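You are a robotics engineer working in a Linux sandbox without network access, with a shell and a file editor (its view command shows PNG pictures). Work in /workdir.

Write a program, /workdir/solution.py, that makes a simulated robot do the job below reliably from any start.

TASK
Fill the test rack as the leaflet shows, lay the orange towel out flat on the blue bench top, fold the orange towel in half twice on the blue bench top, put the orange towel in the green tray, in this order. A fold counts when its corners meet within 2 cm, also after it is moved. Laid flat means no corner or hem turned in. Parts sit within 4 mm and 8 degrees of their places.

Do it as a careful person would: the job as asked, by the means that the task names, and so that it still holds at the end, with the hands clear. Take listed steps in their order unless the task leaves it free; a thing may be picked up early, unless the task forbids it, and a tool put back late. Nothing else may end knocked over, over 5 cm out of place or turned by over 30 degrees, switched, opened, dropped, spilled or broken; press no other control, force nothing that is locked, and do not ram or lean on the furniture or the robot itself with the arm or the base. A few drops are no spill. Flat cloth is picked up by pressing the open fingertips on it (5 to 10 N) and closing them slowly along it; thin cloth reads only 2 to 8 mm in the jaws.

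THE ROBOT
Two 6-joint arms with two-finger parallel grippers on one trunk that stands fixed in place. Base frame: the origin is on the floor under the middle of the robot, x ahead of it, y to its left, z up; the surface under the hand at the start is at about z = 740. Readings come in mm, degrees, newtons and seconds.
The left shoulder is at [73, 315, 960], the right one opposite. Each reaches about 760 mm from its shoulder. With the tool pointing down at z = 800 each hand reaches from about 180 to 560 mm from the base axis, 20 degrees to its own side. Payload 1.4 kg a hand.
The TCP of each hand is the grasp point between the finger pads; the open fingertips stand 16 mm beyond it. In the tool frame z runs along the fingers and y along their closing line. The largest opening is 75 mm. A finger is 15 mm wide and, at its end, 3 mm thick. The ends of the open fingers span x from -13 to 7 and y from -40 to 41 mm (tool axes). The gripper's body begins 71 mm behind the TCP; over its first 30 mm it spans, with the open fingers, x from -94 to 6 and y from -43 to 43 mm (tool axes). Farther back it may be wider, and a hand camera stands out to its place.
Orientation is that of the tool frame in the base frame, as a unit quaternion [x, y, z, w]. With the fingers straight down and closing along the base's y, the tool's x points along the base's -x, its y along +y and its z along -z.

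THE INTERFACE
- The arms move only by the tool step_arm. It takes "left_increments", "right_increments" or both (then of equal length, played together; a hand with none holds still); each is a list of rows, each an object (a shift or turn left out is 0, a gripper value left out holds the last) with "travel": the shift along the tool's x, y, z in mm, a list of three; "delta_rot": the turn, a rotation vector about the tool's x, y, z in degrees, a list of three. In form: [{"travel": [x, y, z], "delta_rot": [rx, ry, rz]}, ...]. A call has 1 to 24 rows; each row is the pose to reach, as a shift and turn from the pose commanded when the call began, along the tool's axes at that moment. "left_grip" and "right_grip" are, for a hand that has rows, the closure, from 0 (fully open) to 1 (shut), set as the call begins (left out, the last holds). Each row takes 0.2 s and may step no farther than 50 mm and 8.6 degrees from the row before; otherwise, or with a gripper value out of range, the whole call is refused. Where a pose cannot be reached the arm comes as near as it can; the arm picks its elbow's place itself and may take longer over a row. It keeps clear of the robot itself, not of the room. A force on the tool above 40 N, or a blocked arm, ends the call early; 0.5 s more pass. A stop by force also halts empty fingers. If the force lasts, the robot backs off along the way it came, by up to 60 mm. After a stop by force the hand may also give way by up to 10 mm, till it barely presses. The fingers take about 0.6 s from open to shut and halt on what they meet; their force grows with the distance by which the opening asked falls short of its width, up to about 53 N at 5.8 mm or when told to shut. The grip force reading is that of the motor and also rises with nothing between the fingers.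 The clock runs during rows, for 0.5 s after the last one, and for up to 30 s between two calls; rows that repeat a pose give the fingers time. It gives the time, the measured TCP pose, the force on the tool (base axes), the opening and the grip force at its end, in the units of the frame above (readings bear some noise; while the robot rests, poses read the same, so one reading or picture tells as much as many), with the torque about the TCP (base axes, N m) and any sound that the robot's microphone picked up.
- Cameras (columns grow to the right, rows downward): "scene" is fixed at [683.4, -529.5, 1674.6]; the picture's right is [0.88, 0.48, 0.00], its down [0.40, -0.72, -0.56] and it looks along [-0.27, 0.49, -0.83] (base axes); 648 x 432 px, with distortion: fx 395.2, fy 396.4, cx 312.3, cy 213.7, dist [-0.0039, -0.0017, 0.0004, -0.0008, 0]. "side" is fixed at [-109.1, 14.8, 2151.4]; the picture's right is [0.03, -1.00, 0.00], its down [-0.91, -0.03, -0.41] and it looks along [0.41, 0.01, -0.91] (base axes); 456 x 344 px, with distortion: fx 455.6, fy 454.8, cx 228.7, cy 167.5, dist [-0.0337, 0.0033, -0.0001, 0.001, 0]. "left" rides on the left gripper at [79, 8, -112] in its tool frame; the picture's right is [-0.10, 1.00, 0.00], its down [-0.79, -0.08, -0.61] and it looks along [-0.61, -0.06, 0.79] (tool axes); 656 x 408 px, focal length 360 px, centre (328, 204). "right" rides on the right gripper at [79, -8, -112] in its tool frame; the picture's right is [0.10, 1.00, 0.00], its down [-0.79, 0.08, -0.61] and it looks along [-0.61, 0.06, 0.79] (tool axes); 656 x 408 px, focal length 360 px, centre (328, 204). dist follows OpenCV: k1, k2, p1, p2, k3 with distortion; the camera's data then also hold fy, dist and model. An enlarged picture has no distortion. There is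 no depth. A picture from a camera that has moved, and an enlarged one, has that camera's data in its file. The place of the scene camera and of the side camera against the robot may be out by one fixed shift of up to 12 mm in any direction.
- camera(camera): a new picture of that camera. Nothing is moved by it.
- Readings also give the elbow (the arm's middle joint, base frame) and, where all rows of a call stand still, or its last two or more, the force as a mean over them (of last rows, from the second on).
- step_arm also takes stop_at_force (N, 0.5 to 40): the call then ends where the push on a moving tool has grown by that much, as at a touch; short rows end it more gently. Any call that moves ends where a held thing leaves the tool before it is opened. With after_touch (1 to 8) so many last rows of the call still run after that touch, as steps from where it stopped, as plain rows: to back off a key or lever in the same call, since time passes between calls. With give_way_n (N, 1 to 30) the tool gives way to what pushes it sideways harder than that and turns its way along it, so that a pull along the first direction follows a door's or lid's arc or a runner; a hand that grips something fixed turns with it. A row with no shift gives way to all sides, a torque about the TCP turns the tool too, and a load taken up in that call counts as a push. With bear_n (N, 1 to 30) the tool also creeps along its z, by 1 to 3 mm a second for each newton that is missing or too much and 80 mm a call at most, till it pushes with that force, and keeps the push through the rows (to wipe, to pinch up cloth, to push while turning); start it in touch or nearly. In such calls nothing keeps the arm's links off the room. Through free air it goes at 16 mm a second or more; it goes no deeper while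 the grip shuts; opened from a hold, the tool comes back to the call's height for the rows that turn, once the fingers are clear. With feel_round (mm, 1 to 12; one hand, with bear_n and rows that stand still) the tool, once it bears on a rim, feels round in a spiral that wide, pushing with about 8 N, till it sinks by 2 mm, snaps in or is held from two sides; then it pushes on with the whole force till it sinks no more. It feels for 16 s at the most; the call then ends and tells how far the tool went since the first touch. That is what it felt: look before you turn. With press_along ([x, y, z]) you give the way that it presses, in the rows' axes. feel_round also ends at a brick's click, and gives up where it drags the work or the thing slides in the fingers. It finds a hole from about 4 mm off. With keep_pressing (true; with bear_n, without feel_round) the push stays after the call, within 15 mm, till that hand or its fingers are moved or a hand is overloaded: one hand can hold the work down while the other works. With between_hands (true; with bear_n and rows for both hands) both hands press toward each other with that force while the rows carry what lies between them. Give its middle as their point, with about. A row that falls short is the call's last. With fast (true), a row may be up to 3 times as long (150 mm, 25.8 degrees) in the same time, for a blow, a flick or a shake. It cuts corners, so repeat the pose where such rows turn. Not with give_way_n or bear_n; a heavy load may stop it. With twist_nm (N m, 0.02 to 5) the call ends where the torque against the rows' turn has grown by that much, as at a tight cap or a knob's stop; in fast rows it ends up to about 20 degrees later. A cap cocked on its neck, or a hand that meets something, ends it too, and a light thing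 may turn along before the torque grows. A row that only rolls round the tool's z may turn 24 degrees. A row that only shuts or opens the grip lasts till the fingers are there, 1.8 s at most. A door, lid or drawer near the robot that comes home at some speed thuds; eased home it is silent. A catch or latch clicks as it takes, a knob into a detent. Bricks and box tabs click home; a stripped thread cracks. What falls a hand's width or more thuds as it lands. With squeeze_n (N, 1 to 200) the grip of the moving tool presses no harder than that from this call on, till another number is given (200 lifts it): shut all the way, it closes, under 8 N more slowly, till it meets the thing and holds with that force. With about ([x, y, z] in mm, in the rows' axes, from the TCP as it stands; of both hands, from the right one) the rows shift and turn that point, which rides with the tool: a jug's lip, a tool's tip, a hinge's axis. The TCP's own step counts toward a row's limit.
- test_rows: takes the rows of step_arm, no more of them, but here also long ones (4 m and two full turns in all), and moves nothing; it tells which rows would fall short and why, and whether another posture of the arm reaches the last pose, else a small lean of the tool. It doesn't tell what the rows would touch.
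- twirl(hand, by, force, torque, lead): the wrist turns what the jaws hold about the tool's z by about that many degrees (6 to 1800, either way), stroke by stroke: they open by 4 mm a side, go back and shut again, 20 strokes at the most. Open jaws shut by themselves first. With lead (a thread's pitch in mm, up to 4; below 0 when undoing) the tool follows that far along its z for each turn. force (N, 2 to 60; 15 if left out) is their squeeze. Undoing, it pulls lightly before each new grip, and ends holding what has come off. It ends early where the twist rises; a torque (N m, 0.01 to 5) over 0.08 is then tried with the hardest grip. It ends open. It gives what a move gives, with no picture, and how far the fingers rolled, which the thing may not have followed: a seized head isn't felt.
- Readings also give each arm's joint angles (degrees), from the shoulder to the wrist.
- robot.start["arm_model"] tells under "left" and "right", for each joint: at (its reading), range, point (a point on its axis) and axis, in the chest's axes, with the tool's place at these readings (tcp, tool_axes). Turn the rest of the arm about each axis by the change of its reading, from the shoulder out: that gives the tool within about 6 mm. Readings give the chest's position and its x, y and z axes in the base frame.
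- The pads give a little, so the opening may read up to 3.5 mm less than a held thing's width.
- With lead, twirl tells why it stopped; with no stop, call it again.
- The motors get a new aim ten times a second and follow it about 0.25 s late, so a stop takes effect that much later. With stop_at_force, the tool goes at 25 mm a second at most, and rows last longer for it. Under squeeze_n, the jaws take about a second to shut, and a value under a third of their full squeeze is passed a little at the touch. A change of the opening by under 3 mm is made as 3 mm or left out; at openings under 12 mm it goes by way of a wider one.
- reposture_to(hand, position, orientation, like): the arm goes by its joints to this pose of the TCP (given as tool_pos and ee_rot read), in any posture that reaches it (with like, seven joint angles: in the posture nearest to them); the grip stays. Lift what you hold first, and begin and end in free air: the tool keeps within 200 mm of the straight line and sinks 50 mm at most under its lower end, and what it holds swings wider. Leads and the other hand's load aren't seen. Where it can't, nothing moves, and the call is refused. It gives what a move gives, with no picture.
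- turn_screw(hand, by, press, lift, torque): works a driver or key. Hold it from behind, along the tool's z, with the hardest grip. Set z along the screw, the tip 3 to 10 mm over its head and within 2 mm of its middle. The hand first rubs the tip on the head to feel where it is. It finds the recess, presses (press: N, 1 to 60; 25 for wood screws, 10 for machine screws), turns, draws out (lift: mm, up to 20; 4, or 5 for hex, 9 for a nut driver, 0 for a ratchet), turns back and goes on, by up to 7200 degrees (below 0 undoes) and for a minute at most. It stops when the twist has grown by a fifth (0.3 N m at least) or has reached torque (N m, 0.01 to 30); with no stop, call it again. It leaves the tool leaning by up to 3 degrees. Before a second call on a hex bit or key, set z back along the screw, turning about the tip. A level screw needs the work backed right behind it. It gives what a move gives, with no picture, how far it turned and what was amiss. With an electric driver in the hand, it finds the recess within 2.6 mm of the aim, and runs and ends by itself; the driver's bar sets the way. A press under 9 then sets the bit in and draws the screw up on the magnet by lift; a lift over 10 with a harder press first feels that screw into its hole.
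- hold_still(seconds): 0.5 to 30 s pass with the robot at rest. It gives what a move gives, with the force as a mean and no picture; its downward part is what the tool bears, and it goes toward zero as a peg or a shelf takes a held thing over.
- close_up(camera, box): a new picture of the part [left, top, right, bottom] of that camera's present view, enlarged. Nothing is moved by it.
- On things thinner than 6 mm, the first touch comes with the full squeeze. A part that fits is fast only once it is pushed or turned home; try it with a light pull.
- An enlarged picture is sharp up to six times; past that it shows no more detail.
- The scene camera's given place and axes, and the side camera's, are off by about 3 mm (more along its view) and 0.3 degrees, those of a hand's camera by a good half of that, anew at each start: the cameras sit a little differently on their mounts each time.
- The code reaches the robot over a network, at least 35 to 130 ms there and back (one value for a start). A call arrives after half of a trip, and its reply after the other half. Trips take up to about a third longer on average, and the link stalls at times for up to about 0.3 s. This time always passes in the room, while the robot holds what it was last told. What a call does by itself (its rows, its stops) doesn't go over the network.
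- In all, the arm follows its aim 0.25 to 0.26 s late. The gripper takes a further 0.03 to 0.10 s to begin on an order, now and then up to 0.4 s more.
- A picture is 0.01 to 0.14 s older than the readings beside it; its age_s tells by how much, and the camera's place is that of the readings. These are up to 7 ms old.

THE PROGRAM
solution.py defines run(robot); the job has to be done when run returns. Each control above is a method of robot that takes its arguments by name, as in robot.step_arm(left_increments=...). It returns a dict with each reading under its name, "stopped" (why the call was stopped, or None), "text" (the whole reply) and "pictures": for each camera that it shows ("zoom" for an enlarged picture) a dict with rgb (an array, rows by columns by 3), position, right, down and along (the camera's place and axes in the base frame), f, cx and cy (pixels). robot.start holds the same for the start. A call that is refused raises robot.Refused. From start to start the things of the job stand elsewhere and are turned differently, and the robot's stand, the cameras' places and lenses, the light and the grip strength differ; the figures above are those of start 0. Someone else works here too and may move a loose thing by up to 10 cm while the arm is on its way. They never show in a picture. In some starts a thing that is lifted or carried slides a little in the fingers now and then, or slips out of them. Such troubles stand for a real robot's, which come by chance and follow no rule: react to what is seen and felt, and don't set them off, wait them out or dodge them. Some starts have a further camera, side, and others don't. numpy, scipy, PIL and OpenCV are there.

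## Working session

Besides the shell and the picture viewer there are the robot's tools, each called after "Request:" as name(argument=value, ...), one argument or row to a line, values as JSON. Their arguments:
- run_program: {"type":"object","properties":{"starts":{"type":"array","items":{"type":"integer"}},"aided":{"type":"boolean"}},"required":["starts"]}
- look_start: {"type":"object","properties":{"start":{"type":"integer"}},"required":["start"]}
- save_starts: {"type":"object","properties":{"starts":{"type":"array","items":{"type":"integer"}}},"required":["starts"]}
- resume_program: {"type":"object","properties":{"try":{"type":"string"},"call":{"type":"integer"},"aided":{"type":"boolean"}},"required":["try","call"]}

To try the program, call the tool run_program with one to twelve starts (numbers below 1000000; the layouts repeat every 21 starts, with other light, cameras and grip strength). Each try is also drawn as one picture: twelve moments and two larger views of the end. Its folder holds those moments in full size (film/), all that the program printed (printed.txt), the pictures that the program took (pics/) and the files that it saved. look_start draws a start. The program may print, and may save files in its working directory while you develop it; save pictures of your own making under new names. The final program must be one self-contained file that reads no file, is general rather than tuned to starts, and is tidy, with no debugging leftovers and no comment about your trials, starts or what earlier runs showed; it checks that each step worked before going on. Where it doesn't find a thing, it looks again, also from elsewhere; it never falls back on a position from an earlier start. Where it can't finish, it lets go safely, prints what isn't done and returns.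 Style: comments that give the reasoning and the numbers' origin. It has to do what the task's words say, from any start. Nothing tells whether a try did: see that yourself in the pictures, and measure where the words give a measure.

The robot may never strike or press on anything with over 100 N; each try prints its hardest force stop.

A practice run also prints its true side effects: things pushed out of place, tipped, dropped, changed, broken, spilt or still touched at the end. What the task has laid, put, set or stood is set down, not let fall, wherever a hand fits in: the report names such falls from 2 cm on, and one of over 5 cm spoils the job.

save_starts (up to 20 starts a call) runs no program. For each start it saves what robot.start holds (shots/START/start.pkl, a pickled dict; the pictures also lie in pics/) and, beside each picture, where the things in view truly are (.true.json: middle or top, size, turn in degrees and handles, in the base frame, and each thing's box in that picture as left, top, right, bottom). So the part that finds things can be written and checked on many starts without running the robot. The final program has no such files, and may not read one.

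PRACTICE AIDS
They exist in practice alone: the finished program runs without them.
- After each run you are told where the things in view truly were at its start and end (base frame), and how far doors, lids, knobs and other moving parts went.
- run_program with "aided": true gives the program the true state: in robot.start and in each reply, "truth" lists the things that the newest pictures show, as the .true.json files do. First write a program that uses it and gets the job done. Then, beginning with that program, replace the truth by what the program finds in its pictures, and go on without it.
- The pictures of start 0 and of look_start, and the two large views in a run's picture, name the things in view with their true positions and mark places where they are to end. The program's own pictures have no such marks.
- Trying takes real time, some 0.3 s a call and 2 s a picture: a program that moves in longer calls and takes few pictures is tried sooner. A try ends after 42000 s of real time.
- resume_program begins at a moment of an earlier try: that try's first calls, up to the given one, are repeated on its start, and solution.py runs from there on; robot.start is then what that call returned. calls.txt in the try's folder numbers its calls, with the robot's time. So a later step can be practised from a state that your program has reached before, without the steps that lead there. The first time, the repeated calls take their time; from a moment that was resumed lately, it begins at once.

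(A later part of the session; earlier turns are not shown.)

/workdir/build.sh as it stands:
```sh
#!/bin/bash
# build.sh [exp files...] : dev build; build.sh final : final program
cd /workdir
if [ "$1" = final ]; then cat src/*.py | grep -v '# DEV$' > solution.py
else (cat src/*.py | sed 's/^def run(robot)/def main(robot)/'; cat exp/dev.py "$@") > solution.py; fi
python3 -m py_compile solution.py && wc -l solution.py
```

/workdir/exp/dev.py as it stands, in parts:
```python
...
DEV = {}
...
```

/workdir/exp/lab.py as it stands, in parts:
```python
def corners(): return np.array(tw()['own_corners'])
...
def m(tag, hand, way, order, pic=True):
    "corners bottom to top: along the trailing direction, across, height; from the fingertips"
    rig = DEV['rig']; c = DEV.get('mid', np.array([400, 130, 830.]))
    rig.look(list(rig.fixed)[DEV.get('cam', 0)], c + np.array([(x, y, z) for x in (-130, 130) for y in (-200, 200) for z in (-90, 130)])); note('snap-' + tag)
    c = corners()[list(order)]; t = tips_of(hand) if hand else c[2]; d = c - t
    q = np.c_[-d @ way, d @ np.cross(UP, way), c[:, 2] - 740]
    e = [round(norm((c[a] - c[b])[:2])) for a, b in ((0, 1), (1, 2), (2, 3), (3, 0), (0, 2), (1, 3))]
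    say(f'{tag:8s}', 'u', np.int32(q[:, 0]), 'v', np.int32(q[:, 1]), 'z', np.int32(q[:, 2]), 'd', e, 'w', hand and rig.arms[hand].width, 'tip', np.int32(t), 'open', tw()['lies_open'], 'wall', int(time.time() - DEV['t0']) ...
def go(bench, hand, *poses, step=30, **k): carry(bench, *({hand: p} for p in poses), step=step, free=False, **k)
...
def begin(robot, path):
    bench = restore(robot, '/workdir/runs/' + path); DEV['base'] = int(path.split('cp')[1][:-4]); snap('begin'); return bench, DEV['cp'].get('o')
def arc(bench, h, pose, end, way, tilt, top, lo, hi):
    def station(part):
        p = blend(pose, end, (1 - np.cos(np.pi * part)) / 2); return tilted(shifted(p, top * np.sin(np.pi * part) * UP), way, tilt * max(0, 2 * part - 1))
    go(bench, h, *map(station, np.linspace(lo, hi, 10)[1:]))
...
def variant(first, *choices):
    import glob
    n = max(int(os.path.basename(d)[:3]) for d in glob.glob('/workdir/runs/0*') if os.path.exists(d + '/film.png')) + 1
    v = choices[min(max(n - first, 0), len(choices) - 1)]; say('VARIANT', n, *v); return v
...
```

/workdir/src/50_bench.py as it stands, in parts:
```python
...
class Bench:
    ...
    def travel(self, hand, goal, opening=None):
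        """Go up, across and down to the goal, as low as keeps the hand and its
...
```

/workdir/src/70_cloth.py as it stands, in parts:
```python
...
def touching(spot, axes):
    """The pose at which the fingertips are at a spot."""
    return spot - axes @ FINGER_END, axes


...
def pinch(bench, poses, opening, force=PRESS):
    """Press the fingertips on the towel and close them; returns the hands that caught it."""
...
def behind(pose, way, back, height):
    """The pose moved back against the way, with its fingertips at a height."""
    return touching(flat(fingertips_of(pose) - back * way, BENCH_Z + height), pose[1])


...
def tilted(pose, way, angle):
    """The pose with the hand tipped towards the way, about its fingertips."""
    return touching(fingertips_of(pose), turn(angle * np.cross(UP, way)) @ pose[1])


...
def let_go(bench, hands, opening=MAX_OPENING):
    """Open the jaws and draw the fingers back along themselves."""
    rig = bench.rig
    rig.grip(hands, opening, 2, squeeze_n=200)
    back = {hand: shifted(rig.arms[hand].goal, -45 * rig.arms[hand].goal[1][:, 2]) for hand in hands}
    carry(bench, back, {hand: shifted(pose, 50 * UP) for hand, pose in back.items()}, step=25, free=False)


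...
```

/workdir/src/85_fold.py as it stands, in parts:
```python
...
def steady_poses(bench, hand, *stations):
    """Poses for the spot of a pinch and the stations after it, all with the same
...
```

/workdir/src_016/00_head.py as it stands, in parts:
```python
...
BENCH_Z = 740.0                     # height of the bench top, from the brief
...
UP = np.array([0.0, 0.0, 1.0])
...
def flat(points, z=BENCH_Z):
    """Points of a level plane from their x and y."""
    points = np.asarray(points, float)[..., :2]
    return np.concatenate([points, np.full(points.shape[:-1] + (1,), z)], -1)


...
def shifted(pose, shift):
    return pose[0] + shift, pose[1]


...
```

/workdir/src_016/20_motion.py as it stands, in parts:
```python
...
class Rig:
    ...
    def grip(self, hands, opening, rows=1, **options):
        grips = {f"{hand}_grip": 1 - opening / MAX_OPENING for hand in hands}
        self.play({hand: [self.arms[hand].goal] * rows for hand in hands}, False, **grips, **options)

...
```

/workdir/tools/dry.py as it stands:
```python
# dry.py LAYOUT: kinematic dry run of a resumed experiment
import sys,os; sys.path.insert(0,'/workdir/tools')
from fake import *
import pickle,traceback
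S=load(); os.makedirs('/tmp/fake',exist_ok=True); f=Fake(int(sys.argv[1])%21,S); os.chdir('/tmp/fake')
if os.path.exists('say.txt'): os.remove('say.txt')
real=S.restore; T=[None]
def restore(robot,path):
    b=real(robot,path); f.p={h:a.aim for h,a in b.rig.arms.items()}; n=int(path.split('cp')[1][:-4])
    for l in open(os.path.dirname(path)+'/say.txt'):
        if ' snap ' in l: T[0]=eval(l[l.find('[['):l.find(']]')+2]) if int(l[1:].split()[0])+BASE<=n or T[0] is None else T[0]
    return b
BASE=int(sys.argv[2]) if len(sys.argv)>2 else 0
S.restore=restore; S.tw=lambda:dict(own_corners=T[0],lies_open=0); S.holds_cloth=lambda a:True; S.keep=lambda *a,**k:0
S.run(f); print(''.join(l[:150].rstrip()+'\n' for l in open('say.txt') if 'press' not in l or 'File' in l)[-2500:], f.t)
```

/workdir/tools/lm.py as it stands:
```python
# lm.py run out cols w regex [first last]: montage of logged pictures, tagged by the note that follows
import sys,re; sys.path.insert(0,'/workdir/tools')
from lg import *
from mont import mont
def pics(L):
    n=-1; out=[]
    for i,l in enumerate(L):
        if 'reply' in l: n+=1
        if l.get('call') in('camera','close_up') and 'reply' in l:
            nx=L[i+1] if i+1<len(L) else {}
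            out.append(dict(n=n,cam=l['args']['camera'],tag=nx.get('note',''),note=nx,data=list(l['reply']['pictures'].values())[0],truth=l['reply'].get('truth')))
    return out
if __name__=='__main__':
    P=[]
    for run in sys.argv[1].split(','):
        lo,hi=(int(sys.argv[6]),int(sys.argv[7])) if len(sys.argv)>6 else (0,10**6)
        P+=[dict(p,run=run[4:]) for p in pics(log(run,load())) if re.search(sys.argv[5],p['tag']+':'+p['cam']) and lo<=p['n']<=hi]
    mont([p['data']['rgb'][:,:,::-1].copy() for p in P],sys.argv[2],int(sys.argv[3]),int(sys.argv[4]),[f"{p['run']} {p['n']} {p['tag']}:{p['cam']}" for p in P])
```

View /workdir/v/p.png

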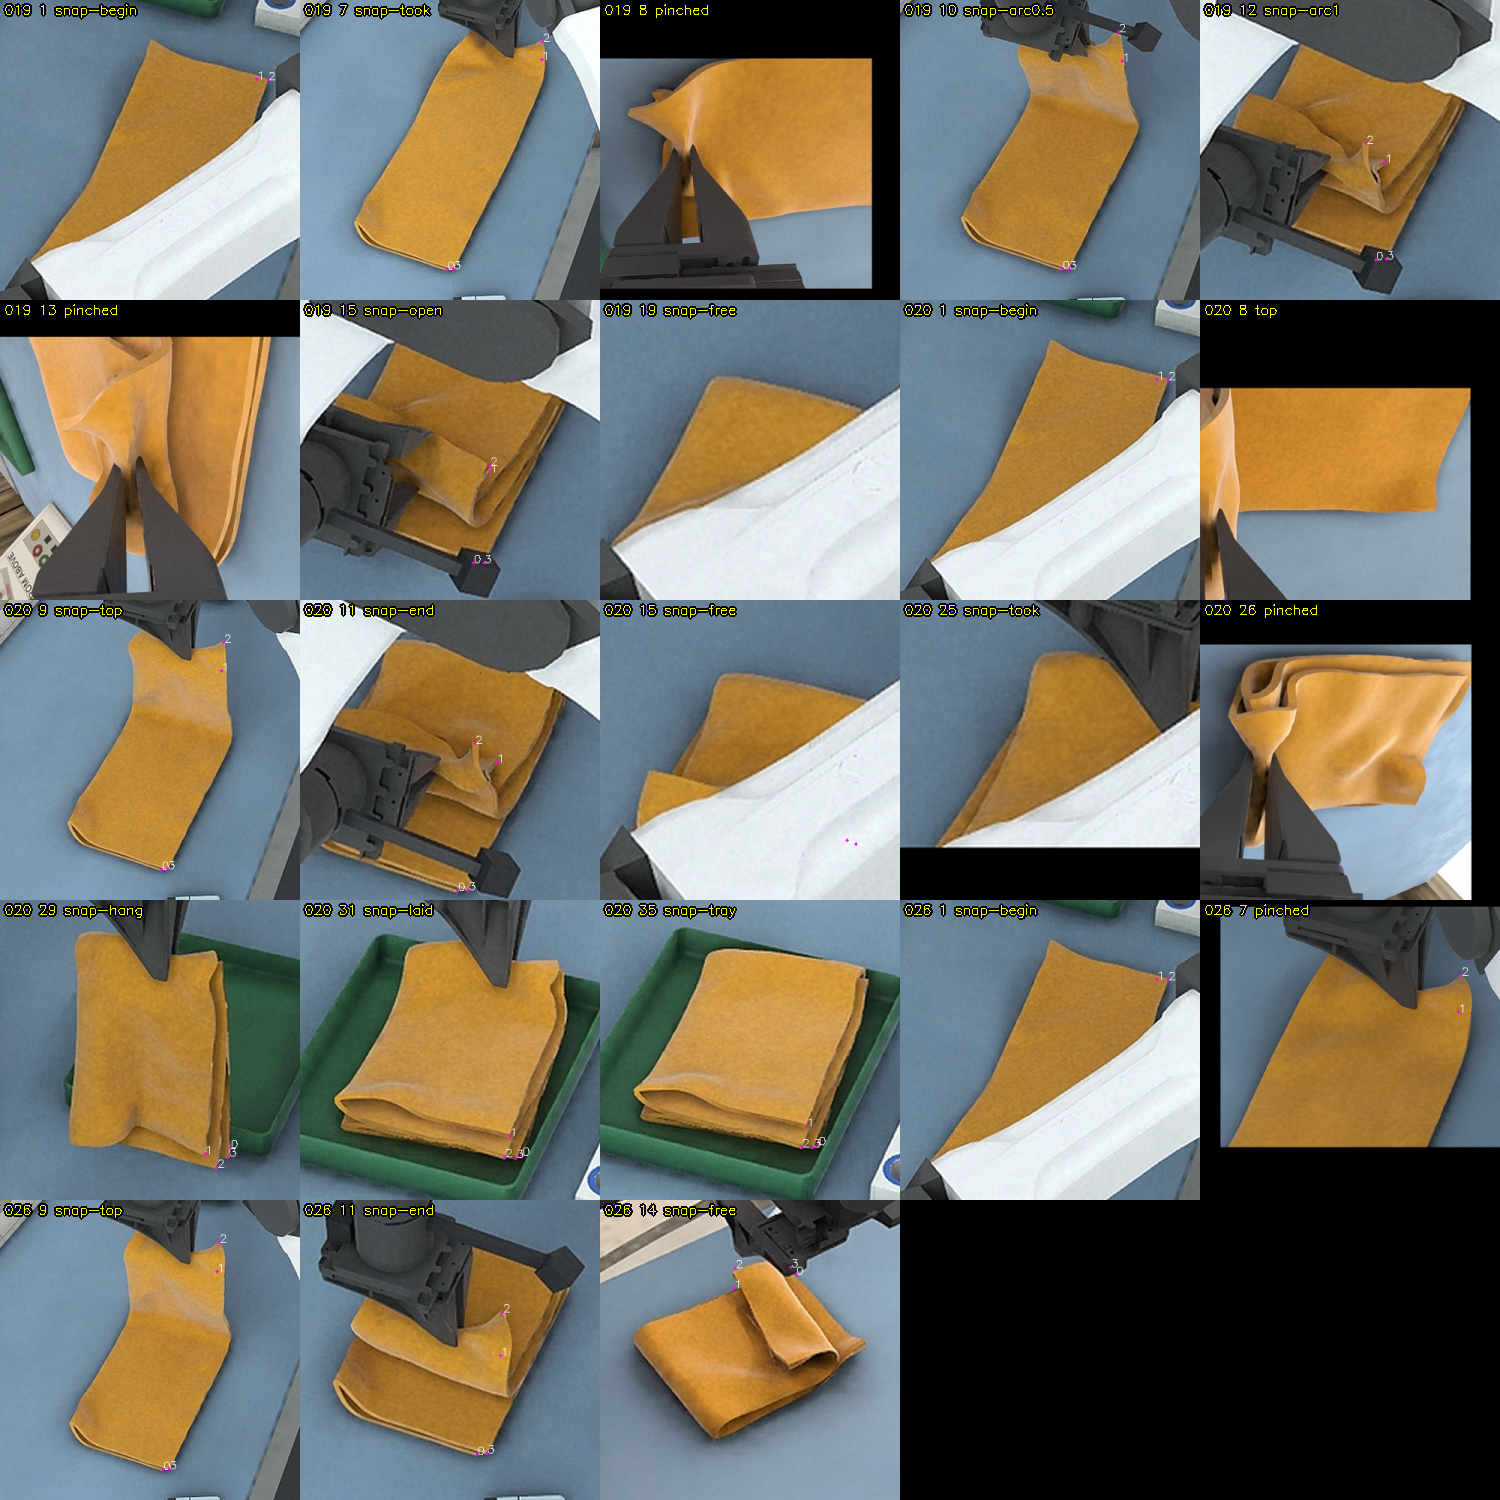

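```bash
cd /workdir; cat > exp/x5.py <<'E'
def main(robot):
    bench, o = begin(robot, '017_start115/cp175.pkl'); h = 'left'; order = (0, 3, 2, 1); c = corners(); rig = bench.rig
    mode, tilt, high, short, a1 = variant(29, ('sweep', 0, 45, 64, 30), ('tilt', 70, 55, 75, 40), ('untilt', 55, 45, 78, 56), ('sweep', 0, 45, 64, 37))
    a, b = (c[1] + c[2]) / 2, (c[0] + c[3]) / 2
    pose, end = steady_poses(bench, h, (flat(a + [45, 34, 0], BENCH_Z + 10), 0), (flat(b + [45, -short - 14, 0], BENCH_Z + high), 0))
    bench.travel(h, shifted(pose, 60 * UP), 75); pinch(bench, {h: pose}, 56, 9)
    arc(bench, h, pose, end, Y, tilt, 120, 0, 0.5); m('top', h, -Y, order)
    c = corners(); end = touching(flat((c[0] + c[3]) / 2 + [44, -short, 0], BENCH_Z + high), end[1])
    arc(bench, h, pose, end, Y, tilt, 120, 0.5, 1); DEV['cam'] = 1; m('end', h, -Y, order)
    if mode == 'sweep':
        rig.grip([h], 75, 2, squeeze_n=200); go(bench, h, shifted(end, 35 * UP)); m('open', h, -Y, order)
        go(bench, h, shifted(end, [20, -45, 35]), left_grip=1)
        go(bench, h, behind(shifted(end, 20 * X), Y, 42, a1), behind(shifted(end, 20 * X), Y, -25, a1 + 2), step=15); m('swept', h, -Y, order)
        go(bench, h, behind(shifted(end, 20 * X), Y, -55, 60), behind(end, Y, -55, 140))
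    if mode == 'tilt':
        rig.grip([h], a1, 2, squeeze_n=200); m('open', h, -Y, order); let_go(bench, [h], a1)
    if mode == 'untilt':
        rig.grip([h], a1, 2, squeeze_n=200); m('open', h, -Y, order)
        go(bench, h, tilted(behind(end, Y, -10, high + 5), Y, 10), tilted(behind(end, Y, -70, high + 10), Y, 0), step=20); m('swept', h, -Y, order)
        go(bench, h, behind(end, Y, -70, 140))
    m('free', None, -Y, order)
E
./build.sh exp/lab.py exp/x5.py; python3 tools/dry.py 115 2>&1 | tail -15
```

```text
2407 solution.py
[1 0s] snap begin [[320, 292, 743], [309, -104, 743], [296, -103, 747], [312, 292, 748]] 0 w [74.7, 56.3] wall 0
[1 0s] VARIANT 29 sweep 0 45 64 30
[7 15s]   closed [('left', 0.0, 0)]
[10 21s] top      u [ 218  218 -176 -177] v [-35 -43 -59 -46] z [3 8 7 3] d [8, 395, 13, 396, 396, 396] w 0.0 tip [355  73 890] open 0 wall 0
[12 24s] end      u [  61   61 -333 -334] v [-36 -44 -60 -47] z [3 8 7 3] d [8, 395, 13, 396, 396, 396] w 0.0 tip [356 230 780] open 0 wall 0
[15 27s] open     u [  63   63 -331 -332] v [-46 -54 -70 -57] z [3 8 7 3] d [8, 395, 13, 396, 396, 396] w 75.0 tip [366 228 827] open 0 wall 0
[18 32s] swept    u [  37   37 -357 -358] v [-61 -69 -85 -72] z [3 8 7 3] d [8, 395, 13, 396, 396, 396] w 0 tip [381 254 775] open 0 wall 0
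[20 34s] free     u [395 395   0  -1] v [24 16  0 13] z [3 8 7 3] d [8, 395, 13, 396, 396, 396] w None tip [ 296 -103  747] open 0 wall 0
 34.2
```

Request:
resume_program(
  try="017_start115",
  call=175,
  aided=true,
)

```text
start 115: the program ran to its end; ended at 394 s after 19 calls; force stops 0; side effects: kit acidity on the floor; kit vial on the floor; kit ammonia on the floor; kit nitrite on the floor; kit vial on the floor; kit cup on the floor; picture: runs/029_start115/film.png
truly, at the start (base frame, mm): acidity test bottle middle [225.0, 126.0, 776.0], turned -117.0 degrees; sample vial middle [259.0, 460.0, 770.0], turned 159.0 degrees; ammonia test bottle middle [340.0, 409.0, 776.0], turned -32.0 degrees; sample vial middle [253.0, 317.0, 770.0], turned 8.0 degrees; nitrite test bottle middle [441.0, 515.0, 776.0], turned 59.0 degrees; sample vial middle [461.0, 207.0, 770.0], turned 161.0 degrees; sample cup middle [351.0, 296.0, 765.0], turned 107.0 degrees; orange towel middle [511.0, 342.0, 761.0], its own corners [[515.0, 373.0, 743.0], [585.0, 258.0, 743.0], [536.0, 230.0, 759.0], [428.0, 428.0, 743.0]], 29% lying open; blue bench top top [565.0, 40.0, 740.0], turned -90.0 degrees; green tray top [480.0, -300.0, 744.0], turned -90.0 degrees; test rack middle [295.0, -280.0, 754.0], turned -90.0 degrees; towel tray middle [480.0, -300.0, 755.0], turned -90.0 degrees
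truly, at the end (base frame, mm): sample vial middle [256.0, 318.0, 750.0], turned 23.0 degrees; orange towel middle [366.0, 197.0, 752.0], its own corners [[311.0, 277.0, 743.0], [310.0, 298.0, 753.0], [308.0, 314.0, 743.0], [302.0, 276.0, 748.0]], 28% lying open; blue bench top top [565.0, 40.0, 740.0], turned -90.0 degrees; green tray top [480.0, -300.0, 744.0], turned -90.0 degrees; test rack middle [295.0, -280.0, 754.0], turned -90.0 degrees; towel tray middle [480.0, -300.0, 755.0], turned -90.0 degrees; test kit leaflet middle [754.0, 61.0, 873.0], turned -98.0 degrees
```

Request:
resume_program(
  try="017_start115",
  call=175,
  aided=true,
)

```text
start 115: the program ran to its end; ended at 388 s after 15 calls; force stops 0; side effects: kit acidity on the floor; kit vial on the floor; kit ammonia on the floor; kit nitrite on the floor; kit vial on the floor; kit cup on the floor; picture: runs/030_start115/film.png
truly, at the start (base frame, mm): acidity test bottle middle [225.0, 126.0, 776.0], turned -117.0 degrees; sample vial middle [259.0, 460.0, 770.0], turned 159.0 degrees; ammonia test bottle middle [340.0, 409.0, 776.0], turned -32.0 degrees; sample vial middle [253.0, 317.0, 770.0], turned 8.0 degrees; nitrite test bottle middle [441.0, 515.0, 776.0], turned 59.0 degrees; sample vial middle [461.0, 207.0, 770.0], turned 161.0 degrees; sample cup middle [351.0, 296.0, 765.0], turned 107.0 degrees; orange towel middle [511.0, 342.0, 761.0], its own corners [[515.0, 373.0, 743.0], [585.0, 258.0, 743.0], [536.0, 230.0, 759.0], [428.0, 428.0, 743.0]], 29% lying open; blue bench top top [565.0, 40.0, 740.0], turned -90.0 degrees; green tray top [480.0, -300.0, 744.0], turned -90.0 degrees; test rack middle [295.0, -280.0, 754.0], turned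 -90.0 degrees; towel tray middle [480.0, -300.0, 755.0], turned -90.0 degrees
truly, at the end (base frame, mm): sample vial middle [256.0, 318.0, 750.0], turned 23.0 degrees; orange towel middle [368.0, 181.0, 755.0], its own corners [[311.0, 277.0, 743.0], [322.0, 158.0, 766.0], [312.0, 171.0, 771.0], [302.0, 276.0, 748.0]], 24% lying open; blue bench top top [565.0, 40.0, 740.0], turned -90.0 degrees; green tray top [480.0, -300.0, 744.0], turned -90.0 degrees; test rack middle [295.0, -280.0, 754.0], turned -90.0 degrees; test kit leaflet middle [754.0, 61.0, 873.0], turned -98.0 degrees; towel tray middle [480.0, -300.0, 755.0], turned -90.0 degrees
```

Request:
resume_program(
  try="017_start115",
  call=175,
  aided=true,
)

```text
start 115: the program ran to its end; ended at 392 s after 16 calls; force stops 0; side effects: kit acidity on the floor; kit vial on the floor; kit ammonia on the floor; kit nitrite on the floor; kit vial on the floor; kit cup on the floor; picture: runs/031_start115/film.png
truly, at the start (base frame, mm): acidity test bottle middle [225.0, 126.0, 776.0], turned -117.0 degrees; sample vial middle [259.0, 460.0, 770.0], turned 159.0 degrees; ammonia test bottle middle [340.0, 409.0, 776.0], turned -32.0 degrees; sample vial middle [253.0, 317.0, 770.0], turned 8.0 degrees; nitrite test bottle middle [441.0, 515.0, 776.0], turned 59.0 degrees; sample vial middle [461.0, 207.0, 770.0], turned 161.0 degrees; sample cup middle [351.0, 296.0, 765.0], turned 107.0 degrees; orange towel middle [511.0, 342.0, 761.0], its own corners [[515.0, 373.0, 743.0], [585.0, 258.0, 743.0], [536.0, 230.0, 759.0], [428.0, 428.0, 743.0]], 29% lying open; blue bench top top [565.0, 40.0, 740.0], turned -90.0 degrees; green tray top [480.0, -300.0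, 744.0], turned -90.0 degrees; test rack middle [295.0, -280.0, 754.0], turned -90.0 degrees; towel tray middle [480.0, -300.0, 755.0], turned -90.0 degrees
truly, at the end (base frame, mm): sample vial middle [256.0, 318.0, 750.0], turned 23.0 degrees; orange towel middle [366.0, 181.0, 755.0], its own corners [[310.0, 277.0, 743.0], [317.0, 160.0, 766.0], [305.0, 171.0, 771.0], [302.0, 276.0, 748.0]], 24% lying open; blue bench top top [565.0, 40.0, 740.0], turned -90.0 degrees; green tray top [480.0, -300.0, 744.0], turned -90.0 degrees; test rack middle [295.0, -280.0, 754.0], turned -90.0 degrees; towel tray middle [480.0, -300.0, 755.0], turned -90.0 degrees; test kit leaflet middle [754.0, 61.0, 873.0], turned -98.0 degrees
```

```bash
cd /workdir; for r in 029 030 031; do grep -v -e begin -e press runs/$r*/say.txt | cut -c1-170; done; python3 tools/e3.py 029,030,031 'snap-(end|open|swept|free)' 4 330
```

```text
[1 360s] VARIANT 29 sweep 0 45 64 30
[6 375s]   closed [('left', 7.9, 44.3)]
[9 380s] top      u [205 204 -28 -13] v [-43 -52 -34 -34] z [  3   8 153 125] d [9, 234, 15, 219, 234, 219] w 7.7 tip [354  71 883] open 0.29 wall 158
[11 383s] end      u [ 63  62 -29 -13] v [-37 -46 -31 -31] z [ 3  8 55 26] d [9, 93, 16, 77, 93, 77] w 7.7 tip [348 213 783] open 0.23 wall 200
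[14 386s] open     u [ 63  62  -9 -16] v [-39 -48 -53 -40] z [ 3  8 41 27] d [9, 72, 15, 80, 74, 79] w 74.5 tip [350 213 817] open 0.23 wall 219
[17 392s] swept    u [39 38 36  0] v [-58 -67 -62 -58] z [ 3  8 55 40] d [9, 5, 36, 39, 5, 39] w 0.0 tip [369 237 769] open 0.24 wall 254
[19 394s] free     u [-37 -38   0 -16] v [ 3 -6  0  2] z [ 3  8  3 13] d [9, 38, 16, 21, 37, 23] w None tip [308 314 743] open 0.28 wall 275
[1 360s] VARIANT 30 tilt 70 55 75 40
[5 373s]   closed [('left', 7.9, 42.1)]
[8 378s] top      u [210 209 -31 -13] v [-43 -52 -33 -36] z [  3   8 158 129] d [9, 242, 18, 224, 242, 224] w 7.9 tip [354  66 887] open 0.3 wall 185
[10 383s] end      u [ 71  70   7 -28] v [-39 -48 -21 -30] z [ 3  8 84 52] d [9, 69, 37, 100, 66, 101] w 7.0 tip [350 205 790] open 0.24 wall 269
[12 384s] open     u [ 72  71 -40 -47] v [-41 -50 -39 -29] z [ 3  8 33 26] d [9, 113, 12, 121, 113, 121] w 40.0 tip [352 204 793] open 0.24 wall 285
[15 388s] free     u [106 105   0 -13] v [ -1 -10   0  10] z [ 3  8 31 26] d [9, 105, 16, 120, 106, 120] w None tip [312 171 771] open 0.24 wall 312
[1 360s] VARIANT 31 untilt 55 45 78 56
[5 373s]   closed [('left', 8.6, 41.7)]
[8 378s] top      u [212 211 -31 -11] v [-43 -51 -27 -36] z [  3   8 154 124] d [8, 244, 22, 224, 245, 224] w 8.6 tip [353  64 882] open 0.3 wall 147
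[10 383s] end      u [ 74  73  -3 -21] v [-40 -49 -21 -33] z [ 3  8 73 34] d [9, 82, 22, 96, 80, 96] w 7.4 tip [351 202 781] open 0.24 wall 207
[12 384s] open     u [ 77  76 -26 -38] v [-42 -51 -47 -36] z [ 3  8 31 26] d [9, 103, 16, 116, 104, 116] w 55.6 tip [353 199 784] open 0.24 wall 222
[14 389s] swept    u [   8    7  -97 -108] v [-41 -49 -46 -34] z [ 3  8 31 26] d [8, 105, 16, 117, 106, 117] w 55.6 tip [351 268 793] open 0.24 wall 255
[16 391s] free     u [106 105   0 -11] v [ 5 -3  0 12] z [ 3  8 31 26] d [8, 105, 16, 117, 106, 117] w None tip [305 171 771] open 0.24 wall 263
```

View /workdir/v/p.png

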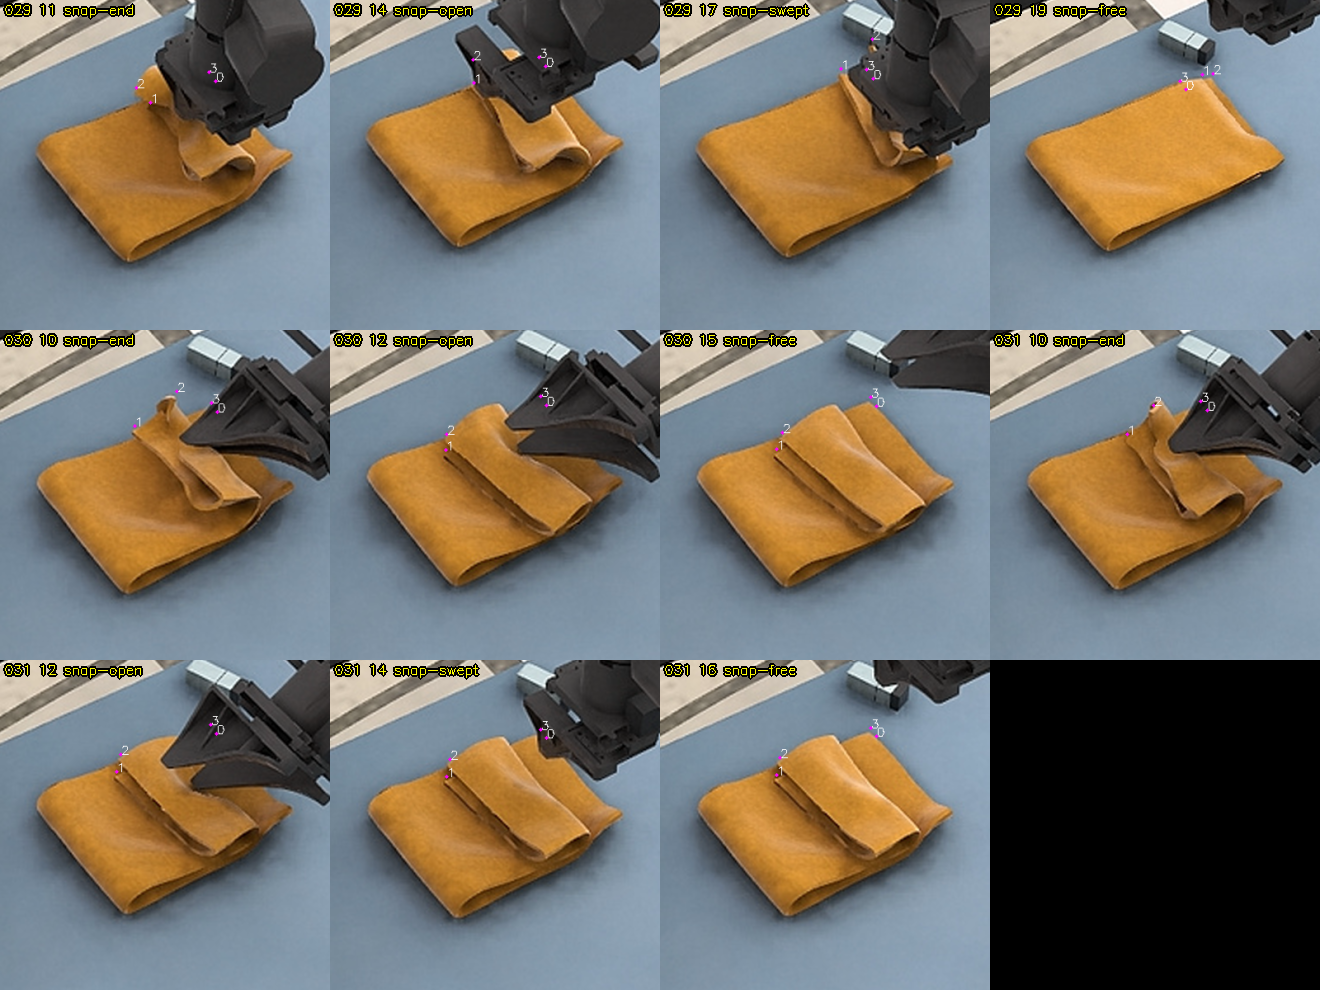

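```bash
cd /workdir
for s in 109 112 118 119; do echo "== $s"; grep -E "OPEN|REFINE|TROUBLE|RECT|^\S+ \S+ pinch|cone|lay |sides|tips" runs/017_start$s/say.txt | sed -e 's/inset/i/; s/corner /c/; s/open //' | cut -c1-150; done
```

```text
== 109
[82 165s] OPEN 
[87 179s] pinch left c3 35 i 34 56 in -61 yaw -61 lean 0 w 4.0 True
[98 203s] cone 353
[103 216s] pinch right c1 6 i 34 56 in 94 yaw 94 lean 24 w 3.4 True
[120 244s] tips [([572, 364], 54, 1.0), ([402, 76], 292, 1.0), ([388, 208], 214, 1.0), ([604, -78], 389, 0.86)]
[125 256s] pinch right c2 5 i 34 56 in 5 yaw 5 lean 16 w 4.5 True
[127 262s] lay 280
[142 288s] RECT flat [428.4  93.4] 1 [278.1 389.3] area 0.82 true [384 266 326 261] 0.82
[142 288s] sides 0.82 [266.1 376.5 256.7 322.5]
[142 288s] OPEN 
[148 304s] pinch left c3 3 i 34 56 in -46 yaw -46 lean 0 w 4.0 True
[159 328s] cone 356
[164 340s] pinch right c1 43 i 34 56 in 95 yaw 95 lean 32 w 8.3 True
[177 361s] tips [([602, 212], 80, 0.18), ([570, 308], 21, 1.0), ([568, -104], 392, 0.32), ([372, 186], 229, 0.96), ([460, -14], 324, 0.74), ([500, 278
[177 361s] TROUBLE the hem that lies ends at neither hand
[193 396s] RECT flat [555.8 100.7] 24 [277.2 385.2] area 0.607 true [355 140 378 273] 0.6
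[193 396s] REFINE [1. 0. 0.]
[198 409s] pinch left c3 4 i 34 56 in -111 yaw 69 lean 16 w 3.1 True
[206 428s] pinch right c1 81 i 34 56 in 140 yaw -20 lean 40 w 5.4 True
[211 438s] lay 376
[223 460s] RECT flat [494.  67.] 0 [213. 451.] area 0.62 true [327 128 388 203] 0.61
[223 460s] OPEN 
[230 479s] pinch left c3 4 i 34 56 in -129 yaw -109 lean 0 w 4.9 True
[242 505s] cone 354
[247 517s] pinch right c1 6 i 34 56 in 69 yaw 69 lean 32 w 3.4 True
[263 543s] tips [([504, 302], 76, 0.78), ([568, -110], 438, 0.68), ([582, 330], 7, 1.0), ([430, 50], 314, 1.0), ([484, 262], 113, 0.94), ([606, -68], 
[268 554s] pinch right c2 4 i 34 56 in 7 yaw 7 lean 16 w 4.3 True
[272 564s] lay 322
[287 590s] RECT flat [430.  73.] 0 [285. 391.] area 0.877 true [391 277 388 177] 0.87
[287 590s] sides 0.877 [203.7 376.  275.7 373.7]
[287 590s] REFINE [1. 0. 0.]
[293 605s] pinch left c0 5 i 34 56 in -129 yaw 51 lean 0 w 4.1 True
[298 619s] pinch right c1 3 i 34 56 in 140 yaw -40 lean 24 w 3.4 True
[302 628s] lay 332
[316 654s] RECT flat [463.8  82.6] 1 [282.1 399. ] area 0.982 true [383 277 398 264] 0.96
[316 654s] sides 0.982 [254.9 364.4 274.2 392.6]
[316 654s] REFINE [-1. -0. -0.]
[323 670s] pinch left c3 1 i 34 56 in -51 yaw -51 lean 0 w 3.8 True
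[328 683s] pinch right c2 4 i 34 56 in 41 yaw 41 lean 0 w 4.1 True
[332 693s] lay 331
[347 720s] RECT flat [438.8  61.4] -4 [279.1 404. ] area 0.93 true [398 242 385 276] 0.94
[347 720s] sides 0.93 [271.6 399.8 229.2 367.5]
[347 720s] OPEN 
[354 736s] pinch left c3 1 i 34 56 in -49 yaw -49 lean 0 w 4.1 True
[365 760s] cone 396
[370 774s] pinch right c1 6 i 34 56 in 133 yaw 103 lean 32 w 4.0 True
[387 802s] tips [([618, 228], 117, 0.64), ([558, 338], 18, 1.0), ([388, 44], 349, 0.84), ([418, 208], 204, 0.96), ([602, -98], 436, 0.76), ([596, 266]
[392 814s] pinch right c2 2 i 34 56 in 5 yaw 5 lean 8 w 4.3 True
[396 824s] lay 330
[411 851s] RECT flat [443.1  67.1] 3 [243.6 401.6] area 0.808 true [396 230 374 238] 0.82
[411 851s] sides 0.808 [238.1 379.6 217.  364.8]
== 112
[82 169s] OPEN 
[87 182s] pinch left c3 38 i 34 56 in -52 yaw -52 lean 0 w 5.8 True
[98 206s] cone 371
[103 219s] pinch right c1 3 i 34 56 in 106 yaw 106 lean 32 w 3.4 True
[117 242s] tips [([612, -90], 398, 0.86), ([408, 76], 287, 1.0), ([392, 212], 209, 0.96), ([534, 344], 58, 1.0)]
[122 254s] pinch right c2 4 i 34 56 in 6 yaw 6 lean 16 w 4.3 True
[124 260s] lay 279
[139 286s] RECT flat [456.8  77.1] 2 [265.2 371.4] area 0.804 true [372 256 352 191] 0.79
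[139 286s] sides 0.804 [192.8 367.1 250.3 342.7]
[139 286s] OPEN 
[145 307s] pinch left c0 2 i 34 56 in -128 yaw -118 lean 0 w 6.5 True
[155 329s] cone 418
[160 343s] pinch right c2 5 i 34 56 in 103 yaw 103 lean 16 w 4.3 True
[174 364s] tips [([580, 330], 4, 1.0), ([416, 30], 339, 0.26), ([594, -110], 436, 0.72), ([398, 202], 221, 1.0)]
[174 364s] TROUBLE the hem that lies ends at neither hand
[189 394s] RECT flat [505. 122.] 0 [223. 473.] area 0.606 true [383 229 374 268] 0.58
[189 394s] REFINE [-1. -0. -0.]
[194 410s] pinch left c3 2 i 34 56 in -10 yaw -10 lean 0 w 5.1 True
[200 426s] pinch right c2 35 i 34 56 in 114 yaw 84 lean 32 w 7.9 True
[200 426s] TROUBLE the right hand has caught more than a corner
[215 458s] RECT flat [506.3 112.5] 4 [231.  475.8] area 0.608 true [380 213 375 264] 0.59
[215 458s] OPEN 
[222 481s] pinch left c0 2 i 34 56 in -98 yaw -98 lean 0 w 6.8 True
[230 502s] pinch left c3 1 i 34 56 in -10 yaw -10 lean 0 w 4.0 True
[242 528s] cone 389
[247 544s] pinch right c1 51 i 34 56 in 118 yaw 98 lean 40 w 7.6 True
[262 569s] tips [([592, 318], 10, 1.0), ([442, 6], 343, 1.0), ([406, 214], 206, 1.0), ([560, -110], 430, 0.42), ([618, -104], 425, 0.88), ([628, 60], 
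[267 581s] pinch right c2 5 i 34 56 in 11 yaw 11 lean 16 w 4.3 True
[271 590s] lay 333
[286 616s] RECT flat [450.1  69.6] 1 [265.6 403.1] area 0.927 true [392 259 385 230] 0.89
[286 616s] sides 0.927 [245.  395.2 254.6 375.7]
[286 616s] REFINE [1. 0. 0.]
[291 628s] pinch left c0 16 i 34 56 in -126 yaw 54 lean 0 w 5.2 True
[296 642s] pinch right c1 5 i 34 56 in 133 yaw -47 lean 32 w 3.9 True
[300 651s] lay 334
[314 675s] RECT flat [476.7  75.4] -4 [273.1 399.4] area 0.925 true [364 258 398 256] 0.89
[314 675s] sides 0.925 [257.9 388.2 237.8 390.5]
== 118
[91 190s] OPEN 
[97 205s] pinch left c3 35 i 34 56 in -51 yaw -51 lean 0 w 4.2 True
[110 235s] cone 366
[115 247s] pinch right c1 3 i 34 56 in 91 yaw 91 lean 40 w 3.4 True
[134 279s] tips [([344, 224], 289, 1.0), ([564, 80], 384, 0.96), ([500, 514], 55, 1.0), ([328, 362], 207, 1.0)]
[139 291s] pinch right c2 3 i 34 56 in 7 yaw 27 lean 32 w 4.2 True
[141 297s] lay 290
[154 319s] TROUBLE a move was refused: it found no way there; nothing moved
[171 354s] OPEN 
[177 370s] pinch left c0 1 i 34 56 in -132 yaw -92 lean 0 w 4.8 True
[188 397s] cone 402
[193 408s] pinch right c2 4 i 34 56 in 72 yaw 72 lean 24 w 4.5 True
[210 436s] tips [([364, 198], 318, 0.26), ([336, 354], 217, 1.0), ([546, 40], 439, 0.8), ([494, 484], 21, 1.0)]
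[210 436s] TROUBLE the hem that lies ends at neither hand
[226 464s] RECT flat [447.9 277.3] -1 [232.1 487. ] area 0.626 true [372 239 379 272] 0.62
[226 464s] REFINE [-1. -0. -0.]
[232 478s] pinch left c3 3 i 34 56 in -7 yaw -7 lean 0 w 3.9 True
[239 498s] pinch right c2 41 i 34 56 in 124 yaw 94 lean 40 w 7.6 True
[239 498s] TROUBLE the right hand has caught more than a corner
[254 526s] RECT flat [446. 272.] 0 [241. 485.] area 0.619 true [366 220 378 265] 0.61
[254 526s] OPEN 
[260 540s] pinch left c1 1 i 34 56 in 10 yaw 10 lean 0 w 3.9 True
[270 564s] cone 279
[270 564s] TROUBLE the towel has not unfolded as it hung
[283 589s] RECT flat [394.8 448.6] -13 [157.6 298.9] area 0.289 true [250 206  78 109] 0.29
[283 589s] OPEN 
[288 601s] pinch left c2 6 i 34 56 in -17 yaw -17 lean 0 w 7.8 True
[295 618s] pinch left c0 72 i 34 56 in 87 yaw 87 lean 0 w 8.1 True
[304 639s] pinch left c1 2 i 34 56 in -71 yaw -71 lean 0 w 4.8 True
[315 664s] cone 261
[315 664s] TROUBLE the towel has not unfolded as it hung
[328 691s] RECT flat [423.7 463.3] 4 [131.7 315.8] area 0.272 true [280 210  65 129] 0.27
[328 691s] sides 0.272 [  0.  256.4 129.7 313.3]
[328 691s] OPEN 
[333 703s] pinch left c0 36 i 34 56 in 73 yaw 73 lean 0 w 5.0 True
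[344 728s] cone 341
[344 728s] TROUBLE the right hand can't get at the towel's corner
[357 756s] RECT flat [388.3 423.8] 1 [162.  373.6] area 0.334 true [185 202 180 228] 0.33
[357 756s] OPEN 
[362 769s] pinch left c0 97 i 34 56 in -157 yaw 143 lean 0 w 6.7 True
[370 786s] pinch left c2 4 i 34 56 in 82 yaw 82 lean 0 w 5.0 True
[381 812s] cone 384
[383 814s] TROUBLE the right hand can't get at the towel's corner
[396 840s] RECT flat [424. 410.] 0 [185. 417.] area 0.412 true [178 243 285 158] 0.42
== 119
[79 164s] OPEN 
[85 179s] pinch left c3 33 i 34 56 in -58 yaw -58 lean 0 w 3.7 True
[95 200s] cone 326
[100 213s] pinch right c1 10 i 34 56 in 146 yaw 96 lean 40 w 4.1 True
[118 242s] tips [([584, 384], 66, 1.0), ([538, 446], 96, 1.0), ([560, -40], 391, 0.8), ([382, 228], 190, 0.86), ([374, 118], 278, 0.98), ([574, 148], 
[118 242s] TROUBLE the hem that lies ends at neither hand
[134 275s] RECT flat [470.2 192. ] 1 [199.4 471.2] area 0.545 true [311 243 342 259] 0.52
[134 275s] OPEN 
[140 289s] pinch left c2 1 i 34 56 in 3 yaw 3 lean 0 w 4.1 True
[150 312s] cone 376
[155 324s] pinch right c0 9 i 34 56 in 80 yaw 80 lean 16 w 4.4 True
[171 349s] tips [([588, 448], 90, 0.8), ([548, -56], 436, 0.74), ([538, 426], 47, 1.0), ([362, 100], 326, 1.0), ([418, 200], 212, 0.9), ([608, 140], 2
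[176 360s] pinch right c3 6 i 34 56 in 6 yaw 6 lean 16 w 3.4 True
[179 368s] lay 312
[195 397s] RECT flat [414.6 111.7] -5 [282.6 349.9] area 0.718 true [206 234 334 277] 0.71
[195 397s] sides 0.718 [268.5 255.5 274.6 340.4]
[195 397s] OPEN 
[202 414s] pinch left c2 7 i 34 56 in -52 yaw -52 lean 0 w 8.8 True
[213 437s] cone 368
[218 451s] pinch right c0 31 i 34 56 in 113 yaw 113 lean 32 w 4.8 True
[232 473s] tips [([564, 358], 37, 1.0), ([496, -58], 408, 0.36)]
[232 473s] TROUBLE the hem that lies ends at neither hand
[244 497s] RECT flat [499.6 165.2] -9 [163.  447.7] area 0.439 true [314 137 306 165] 0.42
[244 497s] OPEN 
[250 513s] pinch left c0 7 i 34 56 in 66 yaw 26 lean 32 w 5.4 True
[260 536s] cone 392
[265 550s] pinch right c2 7 i 34 56 in 96 yaw 96 lean 16 w 4.4 True
[279 572s] tips [([576, -50], 415, 0.46), ([348, 106], 313, 0.98), ([412, 266], 151, 0.96), ([554, 404], 49, 1.0)]
[284 583s] pinch right c1 7 i 34 56 in 11 yaw 11 lean 16 w 3.7 True
[287 591s] lay 302
[302 617s] RECT flat [408.  133.8] -3 [289.8 385.9] area 0.886 true [343 278 370 222] 0.87
[302 617s] sides 0.886 [242.2 366.6 273.4 343.6]
[302 617s] REFINE [1. 0. 0.]
[308 631s] pinch left c3 18 i 34 56 in -141 yaw 39 lean 0 w 4.1 True
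[314 647s] pinch right c2 4 i 34 56 in 128 yaw -72 lean 10 w 4.4 True
[317 654s] lay 313
[331 678s] RECT flat [413.7 133. ] 2 [277.3 385.7] area 0.877 true [381 275 356 212] 0.87
[331 678s] sides 0.877 [228.7 352.3 271.2 381.1]
```

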